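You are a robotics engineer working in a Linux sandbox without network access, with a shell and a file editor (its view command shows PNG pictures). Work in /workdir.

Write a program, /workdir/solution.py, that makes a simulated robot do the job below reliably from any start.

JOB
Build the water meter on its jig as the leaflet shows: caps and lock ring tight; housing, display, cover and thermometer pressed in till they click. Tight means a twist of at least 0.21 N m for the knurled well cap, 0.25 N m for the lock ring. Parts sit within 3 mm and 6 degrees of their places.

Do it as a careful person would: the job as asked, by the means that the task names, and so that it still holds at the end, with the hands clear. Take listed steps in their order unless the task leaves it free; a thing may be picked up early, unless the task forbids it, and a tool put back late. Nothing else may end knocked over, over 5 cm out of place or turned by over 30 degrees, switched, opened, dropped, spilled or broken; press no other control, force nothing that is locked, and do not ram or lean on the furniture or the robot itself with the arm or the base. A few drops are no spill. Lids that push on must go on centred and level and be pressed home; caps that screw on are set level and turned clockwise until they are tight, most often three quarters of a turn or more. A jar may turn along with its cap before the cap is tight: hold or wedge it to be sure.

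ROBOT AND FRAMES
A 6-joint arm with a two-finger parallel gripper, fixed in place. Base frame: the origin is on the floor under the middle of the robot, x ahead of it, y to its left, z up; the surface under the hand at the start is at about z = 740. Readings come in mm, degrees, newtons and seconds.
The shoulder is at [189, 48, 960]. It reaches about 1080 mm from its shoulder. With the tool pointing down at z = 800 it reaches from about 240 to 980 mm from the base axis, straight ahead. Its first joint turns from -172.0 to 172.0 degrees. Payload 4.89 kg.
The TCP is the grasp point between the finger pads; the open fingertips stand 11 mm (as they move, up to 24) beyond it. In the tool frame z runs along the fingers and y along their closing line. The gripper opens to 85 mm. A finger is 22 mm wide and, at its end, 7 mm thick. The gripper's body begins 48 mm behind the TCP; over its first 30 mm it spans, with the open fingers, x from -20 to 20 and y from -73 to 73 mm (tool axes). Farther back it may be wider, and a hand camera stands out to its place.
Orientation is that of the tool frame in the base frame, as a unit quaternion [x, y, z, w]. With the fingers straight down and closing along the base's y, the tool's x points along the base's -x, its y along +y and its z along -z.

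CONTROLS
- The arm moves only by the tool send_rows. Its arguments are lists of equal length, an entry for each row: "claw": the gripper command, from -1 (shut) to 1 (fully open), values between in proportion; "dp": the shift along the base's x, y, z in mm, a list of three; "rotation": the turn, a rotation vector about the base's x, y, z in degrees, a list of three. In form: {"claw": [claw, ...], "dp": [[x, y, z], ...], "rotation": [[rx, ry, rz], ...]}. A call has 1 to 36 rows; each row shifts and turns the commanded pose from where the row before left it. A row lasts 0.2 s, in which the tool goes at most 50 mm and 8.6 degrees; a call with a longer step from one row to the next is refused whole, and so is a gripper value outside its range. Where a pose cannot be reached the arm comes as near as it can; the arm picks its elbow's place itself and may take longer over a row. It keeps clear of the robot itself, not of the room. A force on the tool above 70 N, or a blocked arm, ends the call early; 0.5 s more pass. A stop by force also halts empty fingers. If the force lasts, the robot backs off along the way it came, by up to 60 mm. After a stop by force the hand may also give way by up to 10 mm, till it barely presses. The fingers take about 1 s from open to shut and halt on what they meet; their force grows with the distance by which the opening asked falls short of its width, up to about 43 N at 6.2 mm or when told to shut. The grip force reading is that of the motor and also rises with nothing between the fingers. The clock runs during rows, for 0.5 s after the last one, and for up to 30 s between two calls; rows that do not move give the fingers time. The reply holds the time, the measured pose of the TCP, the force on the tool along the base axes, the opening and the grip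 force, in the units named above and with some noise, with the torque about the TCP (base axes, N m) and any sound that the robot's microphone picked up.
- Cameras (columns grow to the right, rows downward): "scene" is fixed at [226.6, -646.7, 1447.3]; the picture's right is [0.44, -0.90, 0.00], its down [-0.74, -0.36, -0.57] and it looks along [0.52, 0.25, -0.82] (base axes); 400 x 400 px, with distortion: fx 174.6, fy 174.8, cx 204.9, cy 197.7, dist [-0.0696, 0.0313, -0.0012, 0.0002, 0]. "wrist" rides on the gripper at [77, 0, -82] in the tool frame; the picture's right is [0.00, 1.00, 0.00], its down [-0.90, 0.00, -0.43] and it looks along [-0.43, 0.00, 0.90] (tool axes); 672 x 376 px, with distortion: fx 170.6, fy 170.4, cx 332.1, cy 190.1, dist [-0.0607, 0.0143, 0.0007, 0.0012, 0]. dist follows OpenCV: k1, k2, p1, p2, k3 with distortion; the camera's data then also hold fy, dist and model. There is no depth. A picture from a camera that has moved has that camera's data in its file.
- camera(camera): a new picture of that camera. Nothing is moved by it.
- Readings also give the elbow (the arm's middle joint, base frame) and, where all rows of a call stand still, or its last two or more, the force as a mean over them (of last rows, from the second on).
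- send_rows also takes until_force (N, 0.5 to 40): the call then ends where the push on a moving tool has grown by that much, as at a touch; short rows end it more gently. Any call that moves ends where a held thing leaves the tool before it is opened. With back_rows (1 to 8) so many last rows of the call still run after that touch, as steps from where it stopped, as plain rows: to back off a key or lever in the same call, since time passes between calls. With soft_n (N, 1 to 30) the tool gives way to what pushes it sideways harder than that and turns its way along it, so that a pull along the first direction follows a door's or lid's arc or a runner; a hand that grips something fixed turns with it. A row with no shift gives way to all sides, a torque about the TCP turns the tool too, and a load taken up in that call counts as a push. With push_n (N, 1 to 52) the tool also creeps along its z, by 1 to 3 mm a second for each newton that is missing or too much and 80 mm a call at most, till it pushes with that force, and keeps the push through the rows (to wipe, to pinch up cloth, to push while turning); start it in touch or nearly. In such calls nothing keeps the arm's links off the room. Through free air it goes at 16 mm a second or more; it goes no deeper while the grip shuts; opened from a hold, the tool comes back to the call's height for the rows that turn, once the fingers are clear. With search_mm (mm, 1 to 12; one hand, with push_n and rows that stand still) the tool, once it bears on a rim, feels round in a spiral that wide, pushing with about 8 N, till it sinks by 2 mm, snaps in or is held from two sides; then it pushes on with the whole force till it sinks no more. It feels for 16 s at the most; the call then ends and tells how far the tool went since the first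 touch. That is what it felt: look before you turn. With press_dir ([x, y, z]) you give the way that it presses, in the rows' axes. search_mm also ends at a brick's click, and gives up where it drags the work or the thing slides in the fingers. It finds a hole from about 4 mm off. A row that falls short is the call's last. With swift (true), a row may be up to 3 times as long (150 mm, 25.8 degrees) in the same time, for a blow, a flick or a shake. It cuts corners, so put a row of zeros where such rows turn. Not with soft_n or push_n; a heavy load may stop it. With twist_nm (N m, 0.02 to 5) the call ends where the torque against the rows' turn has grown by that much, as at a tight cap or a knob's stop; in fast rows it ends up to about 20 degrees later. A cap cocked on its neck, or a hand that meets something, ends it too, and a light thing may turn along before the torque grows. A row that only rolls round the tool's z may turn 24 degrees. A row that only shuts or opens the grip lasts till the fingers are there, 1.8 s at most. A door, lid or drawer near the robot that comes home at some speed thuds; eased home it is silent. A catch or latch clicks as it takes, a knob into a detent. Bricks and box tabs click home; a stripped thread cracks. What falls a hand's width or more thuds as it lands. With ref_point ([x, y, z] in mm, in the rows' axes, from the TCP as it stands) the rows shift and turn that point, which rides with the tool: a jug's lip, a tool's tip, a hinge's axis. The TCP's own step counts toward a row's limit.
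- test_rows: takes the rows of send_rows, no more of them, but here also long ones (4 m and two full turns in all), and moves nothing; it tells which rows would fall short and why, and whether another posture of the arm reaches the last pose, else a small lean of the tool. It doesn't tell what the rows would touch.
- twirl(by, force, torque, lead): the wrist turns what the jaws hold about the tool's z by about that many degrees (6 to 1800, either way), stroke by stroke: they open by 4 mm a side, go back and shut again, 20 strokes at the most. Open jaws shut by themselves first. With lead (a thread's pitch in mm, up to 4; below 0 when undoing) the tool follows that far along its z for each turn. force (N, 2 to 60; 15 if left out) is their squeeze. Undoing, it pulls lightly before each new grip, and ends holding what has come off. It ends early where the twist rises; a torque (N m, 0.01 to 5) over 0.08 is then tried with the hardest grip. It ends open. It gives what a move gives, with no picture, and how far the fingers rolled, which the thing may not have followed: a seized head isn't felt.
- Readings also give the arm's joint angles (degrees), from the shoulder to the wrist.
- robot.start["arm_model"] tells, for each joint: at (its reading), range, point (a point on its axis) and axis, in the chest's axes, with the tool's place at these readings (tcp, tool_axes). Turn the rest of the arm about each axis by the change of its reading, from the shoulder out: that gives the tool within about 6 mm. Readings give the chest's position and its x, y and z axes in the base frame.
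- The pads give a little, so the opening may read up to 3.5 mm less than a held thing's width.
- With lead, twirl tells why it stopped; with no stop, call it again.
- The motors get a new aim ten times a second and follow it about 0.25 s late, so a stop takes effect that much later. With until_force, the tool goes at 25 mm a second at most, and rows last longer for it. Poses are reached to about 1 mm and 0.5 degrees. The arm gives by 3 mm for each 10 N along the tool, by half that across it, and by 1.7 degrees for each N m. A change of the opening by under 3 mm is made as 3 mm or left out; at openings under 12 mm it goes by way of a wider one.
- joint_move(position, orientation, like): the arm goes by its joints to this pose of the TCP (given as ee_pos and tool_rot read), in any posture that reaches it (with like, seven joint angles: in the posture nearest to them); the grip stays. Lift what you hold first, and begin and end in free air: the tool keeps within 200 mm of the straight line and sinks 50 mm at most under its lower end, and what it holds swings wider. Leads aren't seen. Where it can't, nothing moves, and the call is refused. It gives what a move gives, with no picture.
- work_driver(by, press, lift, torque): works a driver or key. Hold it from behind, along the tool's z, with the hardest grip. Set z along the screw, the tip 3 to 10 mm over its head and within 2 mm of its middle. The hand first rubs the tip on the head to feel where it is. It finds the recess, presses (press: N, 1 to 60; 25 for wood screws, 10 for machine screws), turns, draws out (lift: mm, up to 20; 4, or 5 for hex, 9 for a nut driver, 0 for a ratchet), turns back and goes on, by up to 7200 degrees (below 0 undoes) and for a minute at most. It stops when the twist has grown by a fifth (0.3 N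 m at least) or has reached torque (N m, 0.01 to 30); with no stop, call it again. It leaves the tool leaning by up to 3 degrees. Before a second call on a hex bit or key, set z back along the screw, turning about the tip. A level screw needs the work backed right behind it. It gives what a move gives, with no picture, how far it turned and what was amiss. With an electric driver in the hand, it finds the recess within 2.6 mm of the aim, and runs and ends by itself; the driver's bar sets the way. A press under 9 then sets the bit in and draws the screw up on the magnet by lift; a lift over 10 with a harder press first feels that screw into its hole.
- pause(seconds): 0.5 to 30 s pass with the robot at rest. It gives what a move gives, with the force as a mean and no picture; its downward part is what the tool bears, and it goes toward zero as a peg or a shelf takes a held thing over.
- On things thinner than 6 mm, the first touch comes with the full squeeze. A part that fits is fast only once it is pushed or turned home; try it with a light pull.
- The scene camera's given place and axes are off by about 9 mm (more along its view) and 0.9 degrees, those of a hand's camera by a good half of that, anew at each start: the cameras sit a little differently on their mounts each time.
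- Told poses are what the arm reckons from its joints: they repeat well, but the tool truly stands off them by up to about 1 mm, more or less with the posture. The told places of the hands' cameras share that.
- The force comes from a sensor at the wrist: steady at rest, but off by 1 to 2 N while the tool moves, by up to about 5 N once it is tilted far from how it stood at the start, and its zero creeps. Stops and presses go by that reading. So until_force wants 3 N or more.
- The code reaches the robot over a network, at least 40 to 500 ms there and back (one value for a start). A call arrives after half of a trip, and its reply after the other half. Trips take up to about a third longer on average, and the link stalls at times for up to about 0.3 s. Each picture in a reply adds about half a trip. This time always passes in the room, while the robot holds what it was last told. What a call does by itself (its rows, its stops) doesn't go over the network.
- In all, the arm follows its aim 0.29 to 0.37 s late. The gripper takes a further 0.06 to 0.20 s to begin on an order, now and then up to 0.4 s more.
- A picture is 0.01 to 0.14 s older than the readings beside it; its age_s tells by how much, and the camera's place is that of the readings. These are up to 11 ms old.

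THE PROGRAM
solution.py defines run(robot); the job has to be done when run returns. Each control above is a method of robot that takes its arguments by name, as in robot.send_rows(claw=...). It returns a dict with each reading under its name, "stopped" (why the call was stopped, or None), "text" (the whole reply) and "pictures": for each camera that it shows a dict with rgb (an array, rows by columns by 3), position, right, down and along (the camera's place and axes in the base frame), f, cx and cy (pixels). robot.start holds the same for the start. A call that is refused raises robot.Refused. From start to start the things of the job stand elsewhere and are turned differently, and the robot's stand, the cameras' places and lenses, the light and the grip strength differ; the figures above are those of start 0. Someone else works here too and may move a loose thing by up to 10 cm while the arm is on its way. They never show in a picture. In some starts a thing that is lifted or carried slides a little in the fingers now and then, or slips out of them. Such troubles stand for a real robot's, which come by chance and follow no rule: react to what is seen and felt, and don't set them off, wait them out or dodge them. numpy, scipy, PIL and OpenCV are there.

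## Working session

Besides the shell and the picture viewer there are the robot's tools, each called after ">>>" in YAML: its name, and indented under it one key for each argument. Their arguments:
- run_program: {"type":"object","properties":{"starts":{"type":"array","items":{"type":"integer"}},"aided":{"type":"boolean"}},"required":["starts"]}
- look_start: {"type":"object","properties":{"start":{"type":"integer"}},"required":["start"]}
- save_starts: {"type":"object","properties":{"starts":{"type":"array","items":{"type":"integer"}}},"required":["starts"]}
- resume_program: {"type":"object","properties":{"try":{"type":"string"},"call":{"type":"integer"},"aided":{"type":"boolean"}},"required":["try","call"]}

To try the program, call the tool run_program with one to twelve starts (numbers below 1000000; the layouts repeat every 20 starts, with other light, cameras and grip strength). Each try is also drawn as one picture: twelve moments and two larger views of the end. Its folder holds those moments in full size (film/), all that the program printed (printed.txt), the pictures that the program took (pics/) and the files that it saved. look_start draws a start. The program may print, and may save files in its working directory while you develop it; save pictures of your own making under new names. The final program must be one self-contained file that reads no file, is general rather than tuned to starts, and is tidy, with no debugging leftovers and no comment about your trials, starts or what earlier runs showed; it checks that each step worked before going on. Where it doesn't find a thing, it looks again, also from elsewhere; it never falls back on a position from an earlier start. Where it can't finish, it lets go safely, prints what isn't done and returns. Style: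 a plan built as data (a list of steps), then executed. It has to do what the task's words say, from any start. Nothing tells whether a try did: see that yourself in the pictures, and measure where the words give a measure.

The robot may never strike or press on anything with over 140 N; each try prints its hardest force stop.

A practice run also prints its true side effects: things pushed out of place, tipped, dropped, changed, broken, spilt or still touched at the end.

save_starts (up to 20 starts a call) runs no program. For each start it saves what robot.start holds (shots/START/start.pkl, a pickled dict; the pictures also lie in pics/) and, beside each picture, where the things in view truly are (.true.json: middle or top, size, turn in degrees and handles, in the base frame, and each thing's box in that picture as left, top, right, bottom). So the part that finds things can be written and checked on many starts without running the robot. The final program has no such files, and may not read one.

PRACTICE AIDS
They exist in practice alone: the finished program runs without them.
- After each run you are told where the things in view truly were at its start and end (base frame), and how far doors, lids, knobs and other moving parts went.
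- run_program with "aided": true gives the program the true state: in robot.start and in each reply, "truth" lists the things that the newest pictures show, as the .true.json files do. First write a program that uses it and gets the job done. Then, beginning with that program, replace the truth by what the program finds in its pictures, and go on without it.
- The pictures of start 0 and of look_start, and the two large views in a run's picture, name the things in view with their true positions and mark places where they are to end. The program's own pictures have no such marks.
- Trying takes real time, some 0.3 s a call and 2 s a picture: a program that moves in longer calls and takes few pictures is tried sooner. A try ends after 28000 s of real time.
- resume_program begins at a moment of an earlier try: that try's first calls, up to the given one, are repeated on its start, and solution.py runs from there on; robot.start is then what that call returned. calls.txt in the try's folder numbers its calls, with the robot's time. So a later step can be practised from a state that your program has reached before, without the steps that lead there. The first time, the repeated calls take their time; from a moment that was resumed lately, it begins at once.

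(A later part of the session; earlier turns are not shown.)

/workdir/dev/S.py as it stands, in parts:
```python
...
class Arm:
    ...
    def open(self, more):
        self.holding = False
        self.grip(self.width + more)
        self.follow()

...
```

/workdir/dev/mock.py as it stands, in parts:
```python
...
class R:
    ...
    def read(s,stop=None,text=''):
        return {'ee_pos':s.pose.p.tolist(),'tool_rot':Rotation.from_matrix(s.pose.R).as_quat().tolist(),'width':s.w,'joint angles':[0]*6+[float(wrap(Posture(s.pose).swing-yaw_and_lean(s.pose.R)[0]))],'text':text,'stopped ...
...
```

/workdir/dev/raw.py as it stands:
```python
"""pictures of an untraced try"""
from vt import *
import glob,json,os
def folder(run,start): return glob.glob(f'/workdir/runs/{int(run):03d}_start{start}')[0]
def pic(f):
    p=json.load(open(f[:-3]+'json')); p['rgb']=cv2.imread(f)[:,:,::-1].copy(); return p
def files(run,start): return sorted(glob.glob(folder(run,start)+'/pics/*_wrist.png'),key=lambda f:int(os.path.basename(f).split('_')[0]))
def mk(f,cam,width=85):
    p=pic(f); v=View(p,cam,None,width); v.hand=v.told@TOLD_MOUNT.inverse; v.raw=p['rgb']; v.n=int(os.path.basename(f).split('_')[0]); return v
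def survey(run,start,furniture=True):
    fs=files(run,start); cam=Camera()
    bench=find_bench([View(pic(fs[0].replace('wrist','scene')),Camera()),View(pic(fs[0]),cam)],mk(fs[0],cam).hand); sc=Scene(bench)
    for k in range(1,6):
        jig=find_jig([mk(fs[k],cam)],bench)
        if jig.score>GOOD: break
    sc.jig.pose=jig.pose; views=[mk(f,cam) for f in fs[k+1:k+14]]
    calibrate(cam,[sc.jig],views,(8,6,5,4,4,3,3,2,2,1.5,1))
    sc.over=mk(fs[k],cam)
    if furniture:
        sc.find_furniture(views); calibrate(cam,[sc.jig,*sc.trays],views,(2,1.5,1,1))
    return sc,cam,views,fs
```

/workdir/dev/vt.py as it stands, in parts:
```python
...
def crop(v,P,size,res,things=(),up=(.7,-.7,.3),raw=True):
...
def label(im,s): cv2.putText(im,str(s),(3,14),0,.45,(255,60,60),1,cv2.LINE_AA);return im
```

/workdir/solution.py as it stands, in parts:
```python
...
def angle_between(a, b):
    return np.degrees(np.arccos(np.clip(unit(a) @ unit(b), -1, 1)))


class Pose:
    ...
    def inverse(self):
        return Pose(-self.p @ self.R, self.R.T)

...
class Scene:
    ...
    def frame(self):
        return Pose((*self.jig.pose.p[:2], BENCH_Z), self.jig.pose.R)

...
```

```bash
cd /workdir; cp dev/S.py solution.py && cp dev/S.py dev/sol_035.py && cp -r dev/src dev/src_035; python3 -c "import ast;ast.parse(open('solution.py').read())"; rm -rf runs/02[6-9]_start331/pics runs/03[0-2]_start331/pics
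```

```text
(no output)
```

>>> run_program:
  starts: [348,349,350,351,352,353,354,355,356,357,358,359]

```text
start 348: the program ran to its end; ended at 1395 s after 557 calls; force stops 0; side effects: none; picture: runs/035_start348/film.png
truly, at the start (base frame, mm): non-return cartridge middle [691.0, -35.0, 759.0], turned 23.0 degrees; measuring chamber middle [862.0, -182.0, 763.0], turned -80.0 degrees; impeller middle [811.0, -148.0, 771.0], turned -72.0 degrees; drive magnet middle [394.0, -510.0, 748.0], turned 100.0 degrees; bowl seal middle [784.0, -24.0, 752.0], turned -135.0 degrees; sealing bell middle [658.0, -130.0, 759.0], turned 80.0 degrees; shield ring middle [490.0, -550.0, 750.0], turned -140.0 degrees; lithium cell middle [332.0, -393.0, 747.0], turned 39.0 degrees; lithium cell middle [328.0, -521.0, 757.0], turned -65.0 degrees; meter circuit board middle [280.0, -555.0, 759.0], turned -140.0 degrees; knurled well cap middle [742.0, -100.0, 755.0], turned 46.0 degrees; knurled well cap middle [902.0, -143.0, 755.0], turned -135.0 degrees; lock ring middle [721.0, -220.0, 756.0], turned 17.0 degrees; head housing middle [429.0, -594.0, 763.0], turned -140.0 degrees; display block middle [458.0, -419.0, 750.0], turned 28.0 degrees; head cover middle [360.0, -651.0, 764.0], turned -140.0 degrees
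truly, at the end (base frame, mm): knurled well cap middle [673.0, -331.0, 796.0], turned 49.0 degrees; knurled well cap middle [593.0, -409.0, 796.0], turned 80.0 degrees; lock ring middle [633.0, -370.0, 806.0], turned 11.0 degrees; head housing middle [633.0, -370.0, 839.0], turned -135.0 degrees; display block middle [634.0, -370.0, 862.0], turned -135.0 degrees; head cover middle [633.0, -370.0, 856.0], turned -135.0 degrees; plug-in thermometer middle [575.0, -427.0, 803.0], turned -92.0 degrees; meter body jig middle [633.0, -370.0, 771.0], turned -135.0 degrees; wet parts tray middle [779.0, -147.0, 745.0], turned -135.0 degrees; head parts tray middle [376.0, -554.0, 748.0], turned -140.0 degrees
lithium cell: it slipped out of the fingers
All parts are fitted.

start 349: the program ran to its end; ended at 1037 s after 480 calls; force stops 0; side effects: none; picture: runs/035_start349/film.png
truly, at the start (base frame, mm): mesh strainer middle [945.0, -140.0, 763.0], turned 42.0 degrees; non-return cartridge middle [769.0, -66.0, 759.0], turned -72.0 degrees; measuring chamber middle [855.0, -241.0, 763.0], turned 123.0 degrees; impeller middle [942.0, -242.0, 771.0], turned -143.0 degrees; drive magnet middle [429.0, -500.0, 748.0], turned 97.0 degrees; bowl seal middle [914.0, -27.0, 752.0], turned -132.0 degrees; sealing bell middle [864.0, -124.0, 759.0], turned 142.0 degrees; shield ring middle [527.0, -512.0, 750.0], turned 12.0 degrees; lithium cell middle [456.0, -472.0, 757.0], turned 102.0 degrees; lithium cell middle [376.0, -474.0, 757.0], turned -94.0 degrees; meter circuit board middle [368.0, -594.0, 759.0], turned -124.0 degrees; knurled well cap middle [980.0, -106.0, 755.0], turned 74.0 degrees; knurled well cap middle [1041.0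, -156.0, 755.0], turned -170.0 degrees; lock ring middle [793.0, -161.0, 756.0], turned -132.0 degrees; head housing middle [522.0, -588.0, 763.0], turned -124.0 degrees; display block middle [510.0, -353.0, 748.0], turned 108.0 degrees
truly, at the end (base frame, mm): knurled well cap middle [664.0, -411.0, 796.0], turned 91.0 degrees; knurled well cap middle [743.0, -332.0, 796.0], turned -163.0 degrees; lock ring middle [704.0, -372.0, 806.0], turned -122.0 degrees; head housing middle [704.0, -372.0, 839.0], turned -135.0 degrees; display block middle [704.0, -372.0, 862.0], turned -135.0 degrees; head cover middle [704.0, -372.0, 856.0], turned -135.0 degrees; plug-in thermometer middle [646.0, -429.0, 803.0], turned -83.0 degrees; meter body jig middle [704.0, -372.0, 771.0], turned -135.0 degrees; head parts tray middle [459.0, -564.0, 748.0], turned -124.0 degrees; wet parts tray middle [916.0, -151.0, 745.0], turned -132.0 degrees
All parts are fitted.

start 350: the program ran to its end; ended at 940 s after 435 calls; force stops 0; side effects: none; picture: runs/035_start350/film.png
truly, at the start (base frame, mm): mesh strainer middle [738.0, -187.0, 763.0], turned -178.0 degrees; non-return cartridge middle [715.0, -279.0, 759.0], turned 142.0 degrees; measuring chamber middle [656.0, -167.0, 763.0], turned 150.0 degrees; impeller middle [627.0, -107.0, 771.0], turned 112.0 degrees; drive magnet middle [422.0, -354.0, 744.0], turned 76.0 degrees; bowl seal middle [734.0, 37.0, 752.0], turned -139.0 degrees; sealing bell middle [712.0, -72.0, 759.0], turned -156.0 degrees; shield ring middle [446.0, -450.0, 750.0], turned 97.0 degrees; lithium cell middle [273.0, -423.0, 757.0], turned -144.0 degrees; lithium cell middle [375.0, -401.0, 757.0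], turned -38.0 degrees; meter circuit board middle [229.0, -490.0, 759.0], turned -139.0 degrees; knurled well cap middle [616.0, -38.0, 755.0], turned 145.0 degrees; knurled well cap middle [765.0, -130.0, 755.0], turned -155.0 degrees; lock ring middle [835.0, -80.0, 756.0], turned 35.0 degrees; head housing middle [380.0, -524.0, 763.0], turned -139.0 degrees; display block middle [373.0, -283.0, 748.0], turned 9.0 degrees
truly, at the end (base frame, mm): knurled well cap middle [602.0, -261.0, 796.0], turned 148.0 degrees; knurled well cap middle [522.0, -340.0, 796.0], turned 76.0 degrees; lock ring middle [562.0, -301.0, 806.0], turned 26.0 degrees; head housing middle [562.0, -301.0, 839.0], turned -135.0 degrees; display block middle [562.0, -301.0, 862.0], turned -135.0 degrees; head cover middle [562.0, -301.0, 856.0], turned -135.0 degrees; plug-in thermometer middle [505.0, -358.0, 803.0], turned -163.0 degrees; meter body jig middle [562.0, -301.0, 771.0], turned -135.0 degrees; wet parts tray middle [722.0, -86.0, 745.0], turned -139.0 degrees; head parts tray middle [325.0, -485.0, 748.0], turned -139.0 degrees
non-return cartridge: it slipped out of the fingers
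All parts are fitted.

start 351: the program ran to its end; ended at 1156 s after 501 calls; force stops 0; side effects: none; picture: runs/035_start351/film.png
truly, at the start (base frame, mm): non-return cartridge middle [719.0, -74.0, 763.0], turned 49.0 degrees; measuring chamber middle [674.0, -38.0, 763.0], turned -134.0 degrees; impeller middle [765.0, 11.0, 771.0], turned -152.0 degrees; drive magnet middle [283.0, -437.0, 748.0], turned -44.0 degrees; bowl seal middle [739.0, 169.0, 752.0], turned -132.0 degrees; sealing bell middle [678.0, 103.0, 759.0], turned -132.0 degrees; shield ring middle [457.0, -307.0, 750.0], turned 170.0 degrees; lithium cell middle [325.0, -255.0, 757.0], turned -107.0 degrees; lithium cell middle [434.0, -482.0, 753.0], turned -66.0 degrees; meter circuit board middle [264.0, -366.0, 759.0], turned -135.0 degrees; knurled well cap middle [782.0, 125.0, 755.0], turned -32.0 degrees; knurled well cap middle [831.0, 57.0, 755.0], turned 16.0 degrees; lock ring middle [617.0, 36.0, 756.0], turned -132.0 degrees; head housing middle [416.0, -390.0, 763.0], turned -135.0 degrees; display block middle [383.0, -167.0, 750.0], turned 73.0 degrees; head cover middle [352.0, -454.0, 764.0], turned -135.0 degrees
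truly, at the end (base frame, mm): knurled well cap middle [558.0, -234.0, 796.0], turned -30.0 degrees; knurled well cap middle [637.0, -155.0, 796.0], turned 8.0 degrees; lock ring middle [597.0, -195.0, 806.0], turned -154.0 degrees; head housing middle [597.0, -195.0, 839.0], turned -135.0 degrees; display block middle [597.0, -195.0, 862.0], turned -135.0 degrees; head cover middle [597.0, -195.0, 856.0], turned -134.0 degrees; plug-in thermometer middle [540.0, -252.0, 803.0], turned -177.0 degrees; meter body jig middle [597.0, -195.0, 771.0], turned -135.0 degrees; wet parts tray middle [740.0, 46.0, 745.0], turned -132.0 degrees; head parts tray middle [360.0, -355.0, 748.0], turned -135.0 degrees
measuring chamber: it is not where it was
All parts are fitted.

start 352: the program ran to its end; ended at 1158 s after 503 calls; force stops 0; side effects: none; picture: runs/035_start352/film.png
truly, at the start (base frame, mm): mesh strainer middle [738.0, -68.0, 763.0], turned -158.0 degrees; non-return cartridge middle [728.0, -333.0, 759.0], turned 8.0 degrees; measuring chamber middle [649.0, -191.0, 763.0], turned -124.0 degrees; impeller middle [713.0, -179.0, 771.0], turned 138.0 degrees; drive magnet middle [242.0, -411.0, 744.0], turned 54.0 degrees; bowl seal middle [725.0, 8.0, 752.0], turned -140.0 degrees; sealing bell middle [656.0, -50.0, 759.0], turned -140.0 degrees; shield ring middle [318.0, -516.0, 750.0], turned 175.0 degrees; lithium cell middle [413.0, -401.0, 753.0], turned -48.0 degrees; lithium cell middle [377.0, -377.0, 753.0], turned 69.0 degrees; meter circuit board middle [221.0, -558.0, 759.0], turned -136.0 degrees; knurled well cap middle [741.0, -213.0, 755.0], turned 37.0 degrees; knurled well cap middle [807.0, -137.0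, 755.0], turned -15.0 degrees; lock ring middle [587.0, -107.0, 756.0], turned -140.0 degrees; head housing middle [372.0, -585.0, 763.0], turned -136.0 degrees; display block middle [344.0, -325.0, 748.0], turned -83.0 degrees
truly, at the end (base frame, mm): knurled well cap middle [522.0, -411.0, 796.0], turned -72.0 degrees; knurled well cap middle [602.0, -332.0, 796.0], turned -7.0 degrees; lock ring middle [562.0, -372.0, 806.0], turned 87.0 degrees; head housing middle [562.0, -372.0, 839.0], turned -135.0 degrees; display block middle [562.0, -372.0, 862.0], turned -135.0 degrees; head cover middle [562.0, -372.0, 856.0], turned -135.0 degrees; plug-in thermometer middle [504.0, -428.0, 803.0], turned -89.0 degrees; meter body jig middle [562.0, -372.0, 771.0], turned -135.0 degrees; wet parts tray middle [710.0, -114.0, 745.0], turned -140.0 degrees; head parts tray middle [316.0, -549.0, 748.0], turned -136.0 degrees
knurled well cap: it does not sit right
All parts are fitted.

start 353: the program ran to its end; ended at 1143 s after 521 calls; force stops 0; side effects: none; picture: runs/035_start353/film.png
truly, at the start (base frame, mm): mesh strainer middle [950.0, -180.0, 759.0], turned -115.0 degrees; non-return cartridge middle [912.0, -218.0, 759.0], turned -116.0 degrees; measuring chamber middle [756.0, -142.0, 763.0], turned -51.0 degrees; impeller middle [779.0, -241.0, 771.0], turned -175.0 degrees; drive magnet middle [425.0, -354.0, 748.0], turned 152.0 degrees; bowl seal middle [819.0, 11.0, 752.0], turned -135.0 degrees; sealing bell middle [768.0, -57.0, 759.0], turned 158.0 degrees; shield ring middle [571.0, -506.0, 750.0], turned -102.0 degrees; lithium cell middle [559.0, -412.0, 753.0], turned -66.0 degrees; lithium cell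 middle [423.0, -446.0, 757.0], turned -50.0 degrees; meter circuit board middle [329.0, -513.0, 759.0], turned -139.0 degrees; knurled well cap middle [875.0, -82.0, 755.0], turned -43.0 degrees; knurled well cap middle [895.0, -127.0, 755.0], turned -130.0 degrees; lock ring middle [692.0, -116.0, 756.0], turned -135.0 degrees; head housing middle [466.0, -536.0, 763.0], turned -162.0 degrees; display block middle [306.0, -420.0, 750.0], turned 114.0 degrees
truly, at the end (base frame, mm): knurled well cap middle [708.0, -297.0, 796.0], turned -37.0 degrees; knurled well cap middle [629.0, -376.0, 796.0], turned -108.0 degrees; lock ring middle [668.0, -336.0, 806.0], turned -141.0 degrees; head housing middle [668.0, -336.0, 839.0], turned -135.0 degrees; display block middle [668.0, -336.0, 862.0], turned -135.0 degrees; head cover middle [668.0, -336.0, 856.0], turned -134.0 degrees; plug-in thermometer middle [611.0, -394.0, 803.0], turned -139.0 degrees; meter body jig middle [668.0, -336.0, 771.0], turned -135.0 degrees; wet parts tray middle [815.0, -112.0, 745.0], turned -135.0 degrees; head parts tray middle [425.0, -509.0, 748.0], turned -139.0 degrees
mesh strainer: it slipped out of the fingers
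plug-in thermometer: it slipped out of the fingers
All parts are fitted.

start 354: the program ran to its end; ended at 1067 s after 489 calls; force stops 0; side effects: none; picture: runs/035_start354/film.png
truly, at the start (base frame, mm): mesh strainer middle [778.0, 38.0, 763.0], turned -19.0 degrees; non-return cartridge middle [596.0, -96.0, 759.0], turned -167.0 degrees; measuring chamber middle [815.0, -77.0, 763.0], turned -150.0 degrees; impeller middle [766.0, -46.0, 771.0], turned -133.0 degrees; drive magnet middle [319.0, -353.0, 748.0], turned -139.0 degrees; bowl seal middle [755.0, 98.0, 752.0], turned -120.0 degrees; sealing bell middle [711.0, 20.0, 759.0], turned -120.0 degrees; shield ring middle [466.0, -444.0, 750.0], turned -139.0 degrees; lithium cell middle [372.0, -310.0, 757.0], turned -42.0 degrees; lithium cell middle [439.0, -283.0, 753.0], turned 0.0 degrees; meter circuit board middle [256.0, -453.0, 759.0], turned -139.0 degrees; knurled well cap middle [652.0, 54.0, 751.0], turned 55.0 degrees; knurled well cap middle [867.0, 18.0, 755.0], turned 146.0 degrees; lock ring middle [666.0, -58.0, 756.0], turned -120.0 degrees; head housing middle [406.0, -489.0, 763.0], turned -139.0 degrees; display block middle [241.0, -342.0, 748.0], turned -119.0 degrees
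truly, at the end (base frame, mm): knurled well cap middle [557.0, -307.0, 796.0], turned -62.0 degrees; knurled well cap middle [636.0, -228.0, 796.0], turned 139.0 degrees; lock ring middle [596.0, -267.0, 806.0], turned -125.0 degrees; head housing middle [596.0, -267.0, 839.0], turned -135.0 degrees; display block middle [596.0, -268.0, 862.0], turned -135.0 degrees; head cover middle [596.0, -267.0, 856.0], turned -135.0 degrees; plug-in thermometer middle [539.0, -325.0, 803.0], turned -164.0 degrees; meter body jig middle [596.0, -267.0, 771.0], turned -135.0 degrees; head parts tray middle [352.0, -449.0, 748.0], turned -139.0 degrees; wet parts tray middle [784.0, -22.0, 745.0], turned -120.0 degrees
All parts are fitted.

start 355: the program ran to its end; ended at 1168 s after 531 calls; force stops 0; side effects: none; picture: runs/035_start355/film.png
truly, at the start (base frame, mm): mesh strainer middle [966.0, -165.0, 759.0], turned 70.0 degrees; non-return cartridge middle [741.0, 19.0, 759.0], turned 26.0 degrees; measuring chamber middle [751.0, -175.0, 763.0], turned -135.0 degrees; impeller middle [815.0, -156.0, 771.0], turned -41.0 degrees; drive magnet middle [471.0, -315.0, 744.0], turned -154.0 degrees; bowl seal middle [819.0, 11.0, 752.0], turned -135.0 degrees; sealing bell middle [774.0, -57.0, 759.0], turned 10.0 degrees; shield ring middle [427.0, -547.0, 750.0], turned 132.0 degrees; lithium cell middle [556.0, -406.0, 753.0], turned -59.0 degrees; lithium cell middle [529.0, -366.0, 753.0], turned 164.0 degrees; meter circuit board middle [346.0, -561.0, 759.0], turned -138.0 degrees; knurled well cap middle [905.0, -239.0, 751.0], turned -141.0 degrees; knurled well cap middle [893.0, -107.0, 755.0], turned 113.0 degrees; lock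 ring middle [692.0, -116.0, 756.0], turned -135.0 degrees; head housing middle [509.0, -612.0, 763.0], turned -48.0 degrees; display block middle [374.0, -483.0, 752.0], turned -47.0 degrees
truly, at the end (base frame, mm): knurled well cap middle [627.0, -375.0, 796.0], turned -93.0 degrees; knurled well cap middle [707.0, -297.0, 796.0], turned 64.0 degrees; lock ring middle [667.0, -336.0, 806.0], turned -125.0 degrees; head housing middle [667.0, -336.0, 839.0], turned 44.0 degrees; display block middle [667.0, -337.0, 862.0], turned -136.0 degrees; head cover middle [667.0, -336.0, 856.0], turned -135.0 degrees; plug-in thermometer middle [609.0, -393.0, 803.0], turned -175.0 degrees; meter body jig middle [667.0, -336.0, 771.0], turned -136.0 degrees; wet parts tray middle [814.0, -112.0, 745.0], turned -135.0 degrees
knurled well cap: it slipped out of the fingers
meter circuit board: it slipped out of the fingers
All parts are fitted.

start 356: the program ran to its end; ended at 1263 s after 529 calls; force stops 0; side effects: none; picture: runs/035_start356/film.png
truly, at the start (base frame, mm): measuring chamber middle [776.0, -202.0, 763.0], turned -105.0 degrees; impeller middle [761.0, -135.0, 771.0], turned -176.0 degrees; drive magnet middle [458.0, -530.0, 748.0], turned 176.0 degrees; bowl seal middle [795.0, -45.0, 752.0], turned -148.0 degrees; sealing bell middle [718.0, -92.0, 759.0], turned -148.0 degrees; shield ring middle [501.0, -578.0, 750.0], turned 170.0 degrees; lithium cell middle [392.0, -371.0, 753.0], turned -8.0 degrees; meter circuit board middle [264.0, -578.0, 759.0], turned -135.0 degrees; knurled well cap middle [826.0, -158.0, 755.0], turned -145.0 degrees; knurled well cap middle [833.0, -94.0, 755.0], turned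 70.0 degrees; lock ring middle [641.0, -139.0, 756.0], turned -148.0 degrees; head housing middle [416.0, -603.0, 763.0], turned -135.0 degrees; display block middle [286.0, -484.0, 752.0], turned 13.0 degrees; head cover middle [352.0, -666.0, 764.0], turned -135.0 degrees; plug-in thermometer middle [426.0, -703.0, 747.0], turned 67.0 degrees; wet parts tray middle [762.0, -163.0, 745.0], turned -148.0 degrees
truly, at the end (base frame, mm): knurled well cap middle [637.0, -367.0, 796.0], turned -137.0 degrees; knurled well cap middle [558.0, -446.0, 796.0], turned -64.0 degrees; lock ring middle [597.0, -407.0, 806.0], turned 160.0 degrees; head housing middle [597.0, -407.0, 839.0], turned -135.0 degrees; display block middle [598.0, -407.0, 862.0], turned -135.0 degrees; head cover middle [597.0, -407.0, 856.0], turned -135.0 degrees; plug-in thermometer middle [540.0, -464.0, 803.0], turned -178.0 degrees; meter body jig middle [597.0, -407.0, 771.0], turned -135.0 degrees; head parts tray middle [359.0, -567.0, 748.0], turned -135.0 degrees; wet parts tray middle [762.0, -164.0, 745.0], turned -148.0 degrees
knurled well cap: it slipped out of the fingers
display block: it slipped out of the fingers
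All parts are fitted.

start 357: the program ran to its end; ended at 1038 s after 497 calls; force stops 0; side effects: none; picture: runs/035_start357/film.png
truly, at the start (base frame, mm): mesh strainer middle [674.0, -78.0, 763.0], turned 85.0 degrees; non-return cartridge middle [774.0, -42.0, 763.0], turned 142.0 degrees; measuring chamber middle [660.0, -149.0, 763.0], turned 154.0 degrees; impeller middle [636.0, 89.0, 771.0], turned -124.0 degrees; drive magnet middle [502.0, -411.0, 744.0], turned -39.0 degrees; bowl seal middle [704.0, 111.0, 752.0], turned -140.0 degrees; sealing bell middle [765.0, 55.0, 759.0], turned 40.0 degrees; shield ring middle [413.0, -438.0, 750.0], turned -134.0 degrees; lithium cell middle [280.0, -292.0, 757.0], turned 7.0 degrees; lithium cell middle [301.0, -322.0, 757.0], turned -95.0 degrees; meter circuit board middle [188.0, -445.0, 759.0], turned -132.0 degrees; knurled well cap middle [830.0, -85.0, 751.0], turned 176.0 degrees; knurled well cap middle [762.0, -94.0, 755.0], turned -50.0 degrees; lock ring middle [559.0, -16.0, 756.0], turned 135.0 degrees; head housing middle [318.0, -464.0, 763.0], turned 64.0 degrees; display block middle [236.0, -333.0, 752.0], turned 118.0 degrees
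truly, at the end (base frame, mm): knurled well cap middle [486.0, -303.0, 796.0], turned 76.0 degrees; knurled well cap middle [566.0, -225.0, 796.0], turned -47.0 degrees; lock ring middle [526.0, -264.0, 806.0], turned -171.0 degrees; head housing middle [526.0, -264.0, 839.0], turned 44.0 degrees; display block middle [527.0, -264.0, 862.0], turned -136.0 degrees; head cover middle [526.0, -264.0, 856.0], turned -136.0 degrees; plug-in thermometer middle [468.0, -321.0, 803.0], turned -148.0 degrees; meter body jig middle [526.0, -264.0, 771.0], turned -136.0 degrees; wet parts tray middle [689.0, -11.0, 745.0], turned -140.0 degrees; head parts tray middle [283.0, -430.0, 748.0], turned -132.0 degrees
impeller: it does not go in
All parts are fitted.

start 358: the program ran to its end; ended at 966 s after 427 calls; force stops 0; side effects: none; picture: runs/035_start358/film.png
truly, at the start (base frame, mm): non-return cartridge middle [841.0, -104.0, 763.0], turned 119.0 degrees; measuring chamber middle [715.0, -100.0, 763.0], turned 40.0 degrees; impeller middle [747.0, -23.0, 771.0], turned -15.0 degrees; drive magnet middle [415.0, -268.0, 744.0], turned 81.0 degrees; bowl seal middle [745.0, 83.0, 752.0], turned -135.0 degrees; sealing bell middle [819.0, 32.0, 759.0], turned -51.0 degrees; shield ring middle [354.0, -379.0, 750.0], turned -168.0 degrees; lithium cell middle [307.0, -445.0, 757.0], turned -56.0 degrees; lithium cell middle [346.0, -316.0, 757.0], turned -47.0 degrees; meter circuit board middle [248.0, -425.0, 759.0], turned -135.0 degrees; knurled well cap middle [790.0, -83.0, 755.0], turned 113.0 degrees; knurled well cap middle [827.0, -162.0, 751.0], turned 81.0 degrees; lock ring middle [638.0, -72.0, 756.0], turned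 120.0 degrees; head housing middle [400.0, -450.0, 763.0], turned -135.0 degrees; display block middle [500.0, -464.0, 749.0], turned -152.0 degrees; head cover middle [336.0, -514.0, 764.0], turned -135.0 degrees
truly, at the end (base frame, mm): knurled well cap middle [557.0, -305.0, 796.0], turned 135.0 degrees; knurled well cap middle [637.0, -226.0, 796.0], turned 117.0 degrees; lock ring middle [597.0, -265.0, 806.0], turned 113.0 degrees; head housing middle [597.0, -265.0, 839.0], turned -135.0 degrees; display block middle [598.0, -265.0, 862.0], turned -135.0 degrees; head cover middle [597.0, -265.0, 856.0], turned -135.0 degrees; plug-in thermometer middle [540.0, -322.0, 803.0], turned -89.0 degrees; meter body jig middle [597.0, -265.0, 771.0], turned -135.0 degrees; wet parts tray middle [742.0, -40.0, 745.0], turned -135.0 degrees; head parts tray middle [343.0, -415.0, 748.0], turned -135.0 degrees
All parts are fitted.

start 359: the program ran to its end; ended at 987 s after 463 calls; force stops 0; side effects: none; picture: runs/035_start359/film.png
truly, at the start (base frame, mm): mesh strainer middle [954.0, -124.0, 763.0], turned -30.0 degrees; measuring chamber middle [944.0, -62.0, 763.0], turned 28.0 degrees; impeller middle [943.0, -172.0, 771.0], turned 161.0 degrees; drive magnet middle [450.0, -346.0, 744.0], turned -92.0 degrees; sealing bell middle [888.0, -13.0, 759.0], turned -127.0 degrees; shield ring middle [604.0, -381.0, 750.0], turned 44.0 degrees; lithium cell middle [552.0, -370.0, 757.0], turned 174.0 degrees; lithium cell middle [579.0, -624.0, 753.0], turned 97.0 degrees; meter circuit board middle [440.0, -472.0, 759.0], turned -135.0 degrees; knurled well cap middle [890.0, -127.0, 755.0], turned 146.0 degrees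; knurled well cap middle [1078.0, -48.0, 755.0], turned -84.0 degrees; lock ring middle [813.0, -55.0, 756.0], turned -30.0 degrees; head housing middle [607.0, -504.0, 763.0], turned -21.0 degrees; display block middle [589.0, -300.0, 749.0], turned 154.0 degrees; head cover middle [529.0, -560.0, 764.0], turned -135.0 degrees; plug-in thermometer middle [502.0, -497.0, 751.0], turned 127.0 degrees
truly, at the end (base frame, mm): knurled well cap middle [814.0, -261.0, 796.0], turned 151.0 degrees; knurled well cap middle [735.0, -340.0, 796.0], turned -66.0 degrees; lock ring middle [774.0, -301.0, 806.0], turned -37.0 degrees; head housing middle [774.0, -301.0, 839.0], turned 45.0 degrees; display block middle [775.0, -301.0, 862.0], turned -135.0 degrees; head cover middle [774.0, -301.0, 856.0], turned -135.0 degrees; plug-in thermometer middle [717.0, -358.0, 803.0], turned -154.0 degrees; meter body jig middle [774.0, -301.0, 771.0], turned -135.0 degrees; head parts tray middle [536.0, -461.0, 748.0], turned -135.0 degrees; wet parts tray middle [938.0, -42.0, 745.0], turned -137.0 degrees
All parts are fitted.
```

```bash
cd /workdir/dev; cmp ../solution.py sol_035.py && echo same; cat > t93.py <<'E'
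from raw import *
import sys
rows=[]
for start in sys.argv[2:]:
    sc,cam,views,fs=survey(35,start,False)
    V=[(f,sc.frame.inverse(mk(f,cam).hand.p),angle_between(mk(f,cam).hand.R[:,2],-Z)) for f in fs[14:]]
    # pictures taken straight after a part was let go: hand over a seat
    ims=[]
    for i,(f,q,lean) in enumerate(V):
        for P in ((-56,0,50),(56,0,50),(0,0,0),(0,27,100),(0,-27,100)):
            if np.hypot(*(q[:2]-P[:2]))<(4 if lean<3 else 30) and (lean<3 or np.hypot(*V[i-1][1][:2])>100 and np.hypot(*V[min(i+1,len(V)-1)][1][:2])>100) and 105<q[2]<200:
                z=P[2] or q[2]-72
                v=mk(f,cam); ims.append(label(cv2.resize(crop(v,sc.frame((P[0],P[1],z)),80,80/200),(110,110),interpolation=cv2.INTER_AREA),str(v.n))); break
    ims=[label(np.zeros((110,110,3),np.uint8),start)]+ims
    ims=(ims+[ims[0]*0]*24)[:24]
    rows+= [np.hstack(ims[:12]),np.hstack(ims[12:])]
cv2.imwrite(sys.argv[1],np.vstack(rows)[:,:,::-1])
E
python3 t93.py a.png 348 349 350 351 & python3 t93.py b.png 352 353 354 355; wait; python3 t93.py c.png 356 357 358 359
```

```text
same
```

View /workdir/dev/a.png

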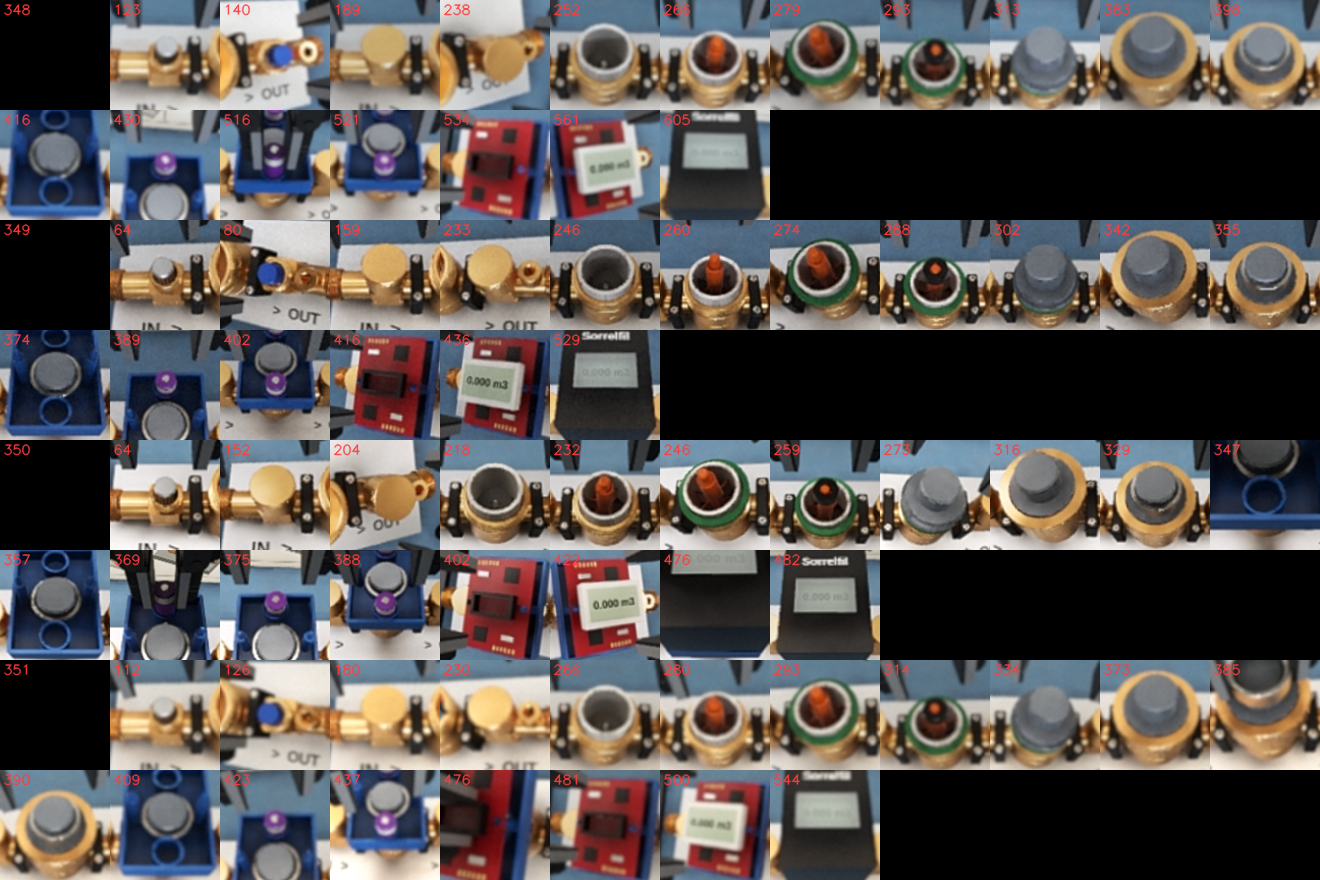

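View /workdir/dev/b.png

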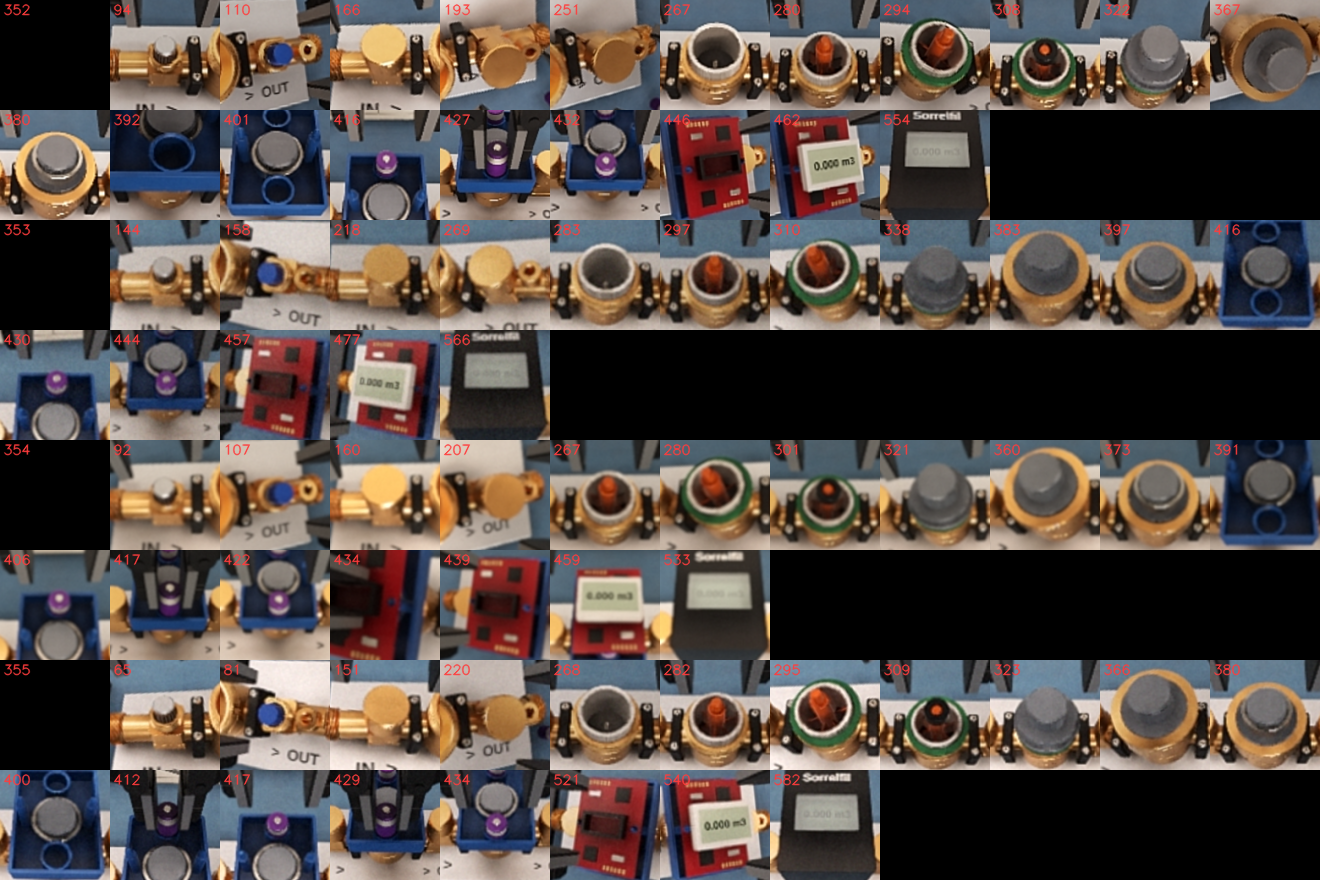

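View /workdir/dev/c.png

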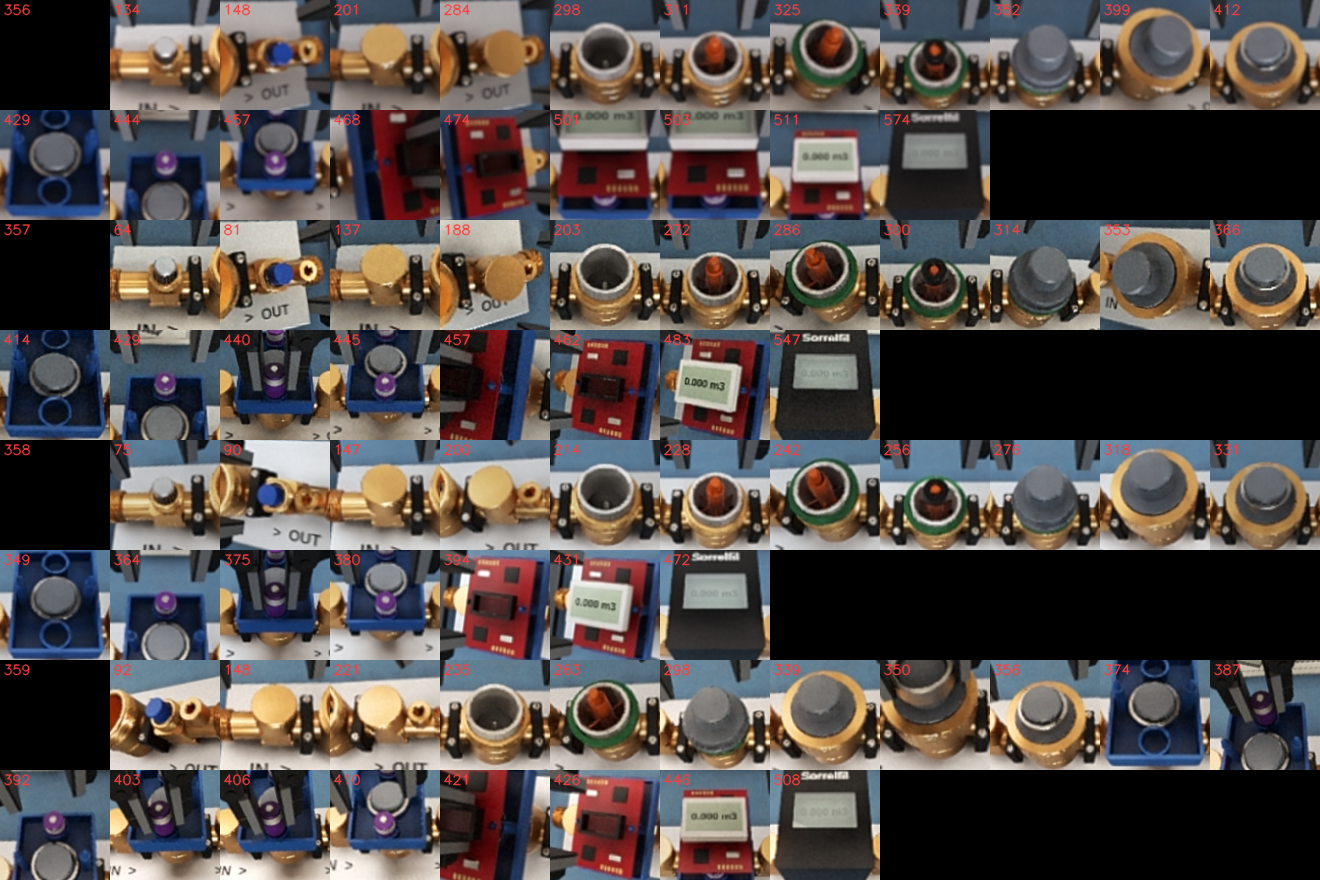

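```bash
cd /workdir && cmp solution.py dev/sol_035.py && echo same && python3 -c "import ast;ast.parse(open('solution.py').read());print('parses')" && wc -l solution.py && grep -n "open(\|truth\|imwrite\|np.load\|pickle" solution.py; cat dev/t70.py dev/t71.py dev/t93.py; ls
```

```text
same
parses
1911 solution.py
1226:    def open(self, more):
1745:            arm.open(self.leeway)
1789:                arm.open(9)
from raw import *
import sys
run,start=sys.argv[1:3]
sc,cam,views,fs=survey(run,start)
print('mount',cam.mount.p,turn_of(cam.mount.R),'jig',sc.jig.pose.p,sc.jig.pose.yaw,[ (t.pose.p,t.pose.yaw) for t in sc.trays])
for f in fs[14:]:
    v=mk(f,cam); q=sc.frame.inverse(v.hand.p); print(v.n,np.round(q).astype(int).tolist(),round(angle_between(v.hand.R[:,2],-Z)),end=' | ')
from raw import *
import sys
run,start=sys.argv[1:3]
sc,cam,views,fs=survey(run,start)
F={int(os.path.basename(f).split('_')[0]):f for f in fs}
ims=[]
for a in sys.argv[3:]:
    n,*p=a.split(':'); v=mk(F[int(n)],cam)
    size=float(p[3]) if len(p)>3 else 110
    P=sc.frame([float(x) for x in p[:3]]) if p else np.r_[(v.hand.p+v.hand.R[:,2]*(v.hand.p[2]-750)/-v.hand.R[2,2])]
    ims.append(label(cv2.resize(crop(v,P,size,size/260),(260,260)),n))
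while len(ims)%5: ims.append(ims[0]*0)
cv2.imwrite('a.png',np.vstack([np.hstack(ims[i:i+5]) for i in range(0,len(ims),5)])[:,:,::-1])
from raw import *
import sys
rows=[]
for start in sys.argv[2:]:
    sc,cam,views,fs=survey(35,start,False)
    V=[(f,sc.frame.inverse(mk(f,cam).hand.p),angle_between(mk(f,cam).hand.R[:,2],-Z)) for f in fs[14:]]
    # pictures taken straight after a part was let go: hand over a seat
    ims=[]
    for i,(f,q,lean) in enumerate(V):
        for P in ((-56,0,50),(56,0,50),(0,0,0),(0,27,100),(0,-27,100)):
            if np.hypot(*(q[:2]-P[:2]))<(4 if lean<3 else 30) and (lean<3 or np.hypot(*V[i-1][1][:2])>100 and np.hypot(*V[min(i+1,len(V)-1)][1][:2])>100) and 105<q[2]<200:
                z=P[2] or q[2]-72
                v=mk(f,cam); ims.append(label(cv2.resize(crop(v,sc.frame((P[0],P[1],z)),80,80/200),(110,110),interpolation=cv2.INTER_AREA),str(v.n))); break
    ims=[label(np.zeros((110,110,3),np.uint8),start)]+ims
    ims=(ims+[ims[0]*0]*24)[:24]
    rows+= [np.hstack(ims[:12]),np.hstack(ims[12:])]
cv2.imwrite(sys.argv[1],np.vstack(rows)[:,:,::-1])
dev
pics
runs
shots
solution.py
start0
```

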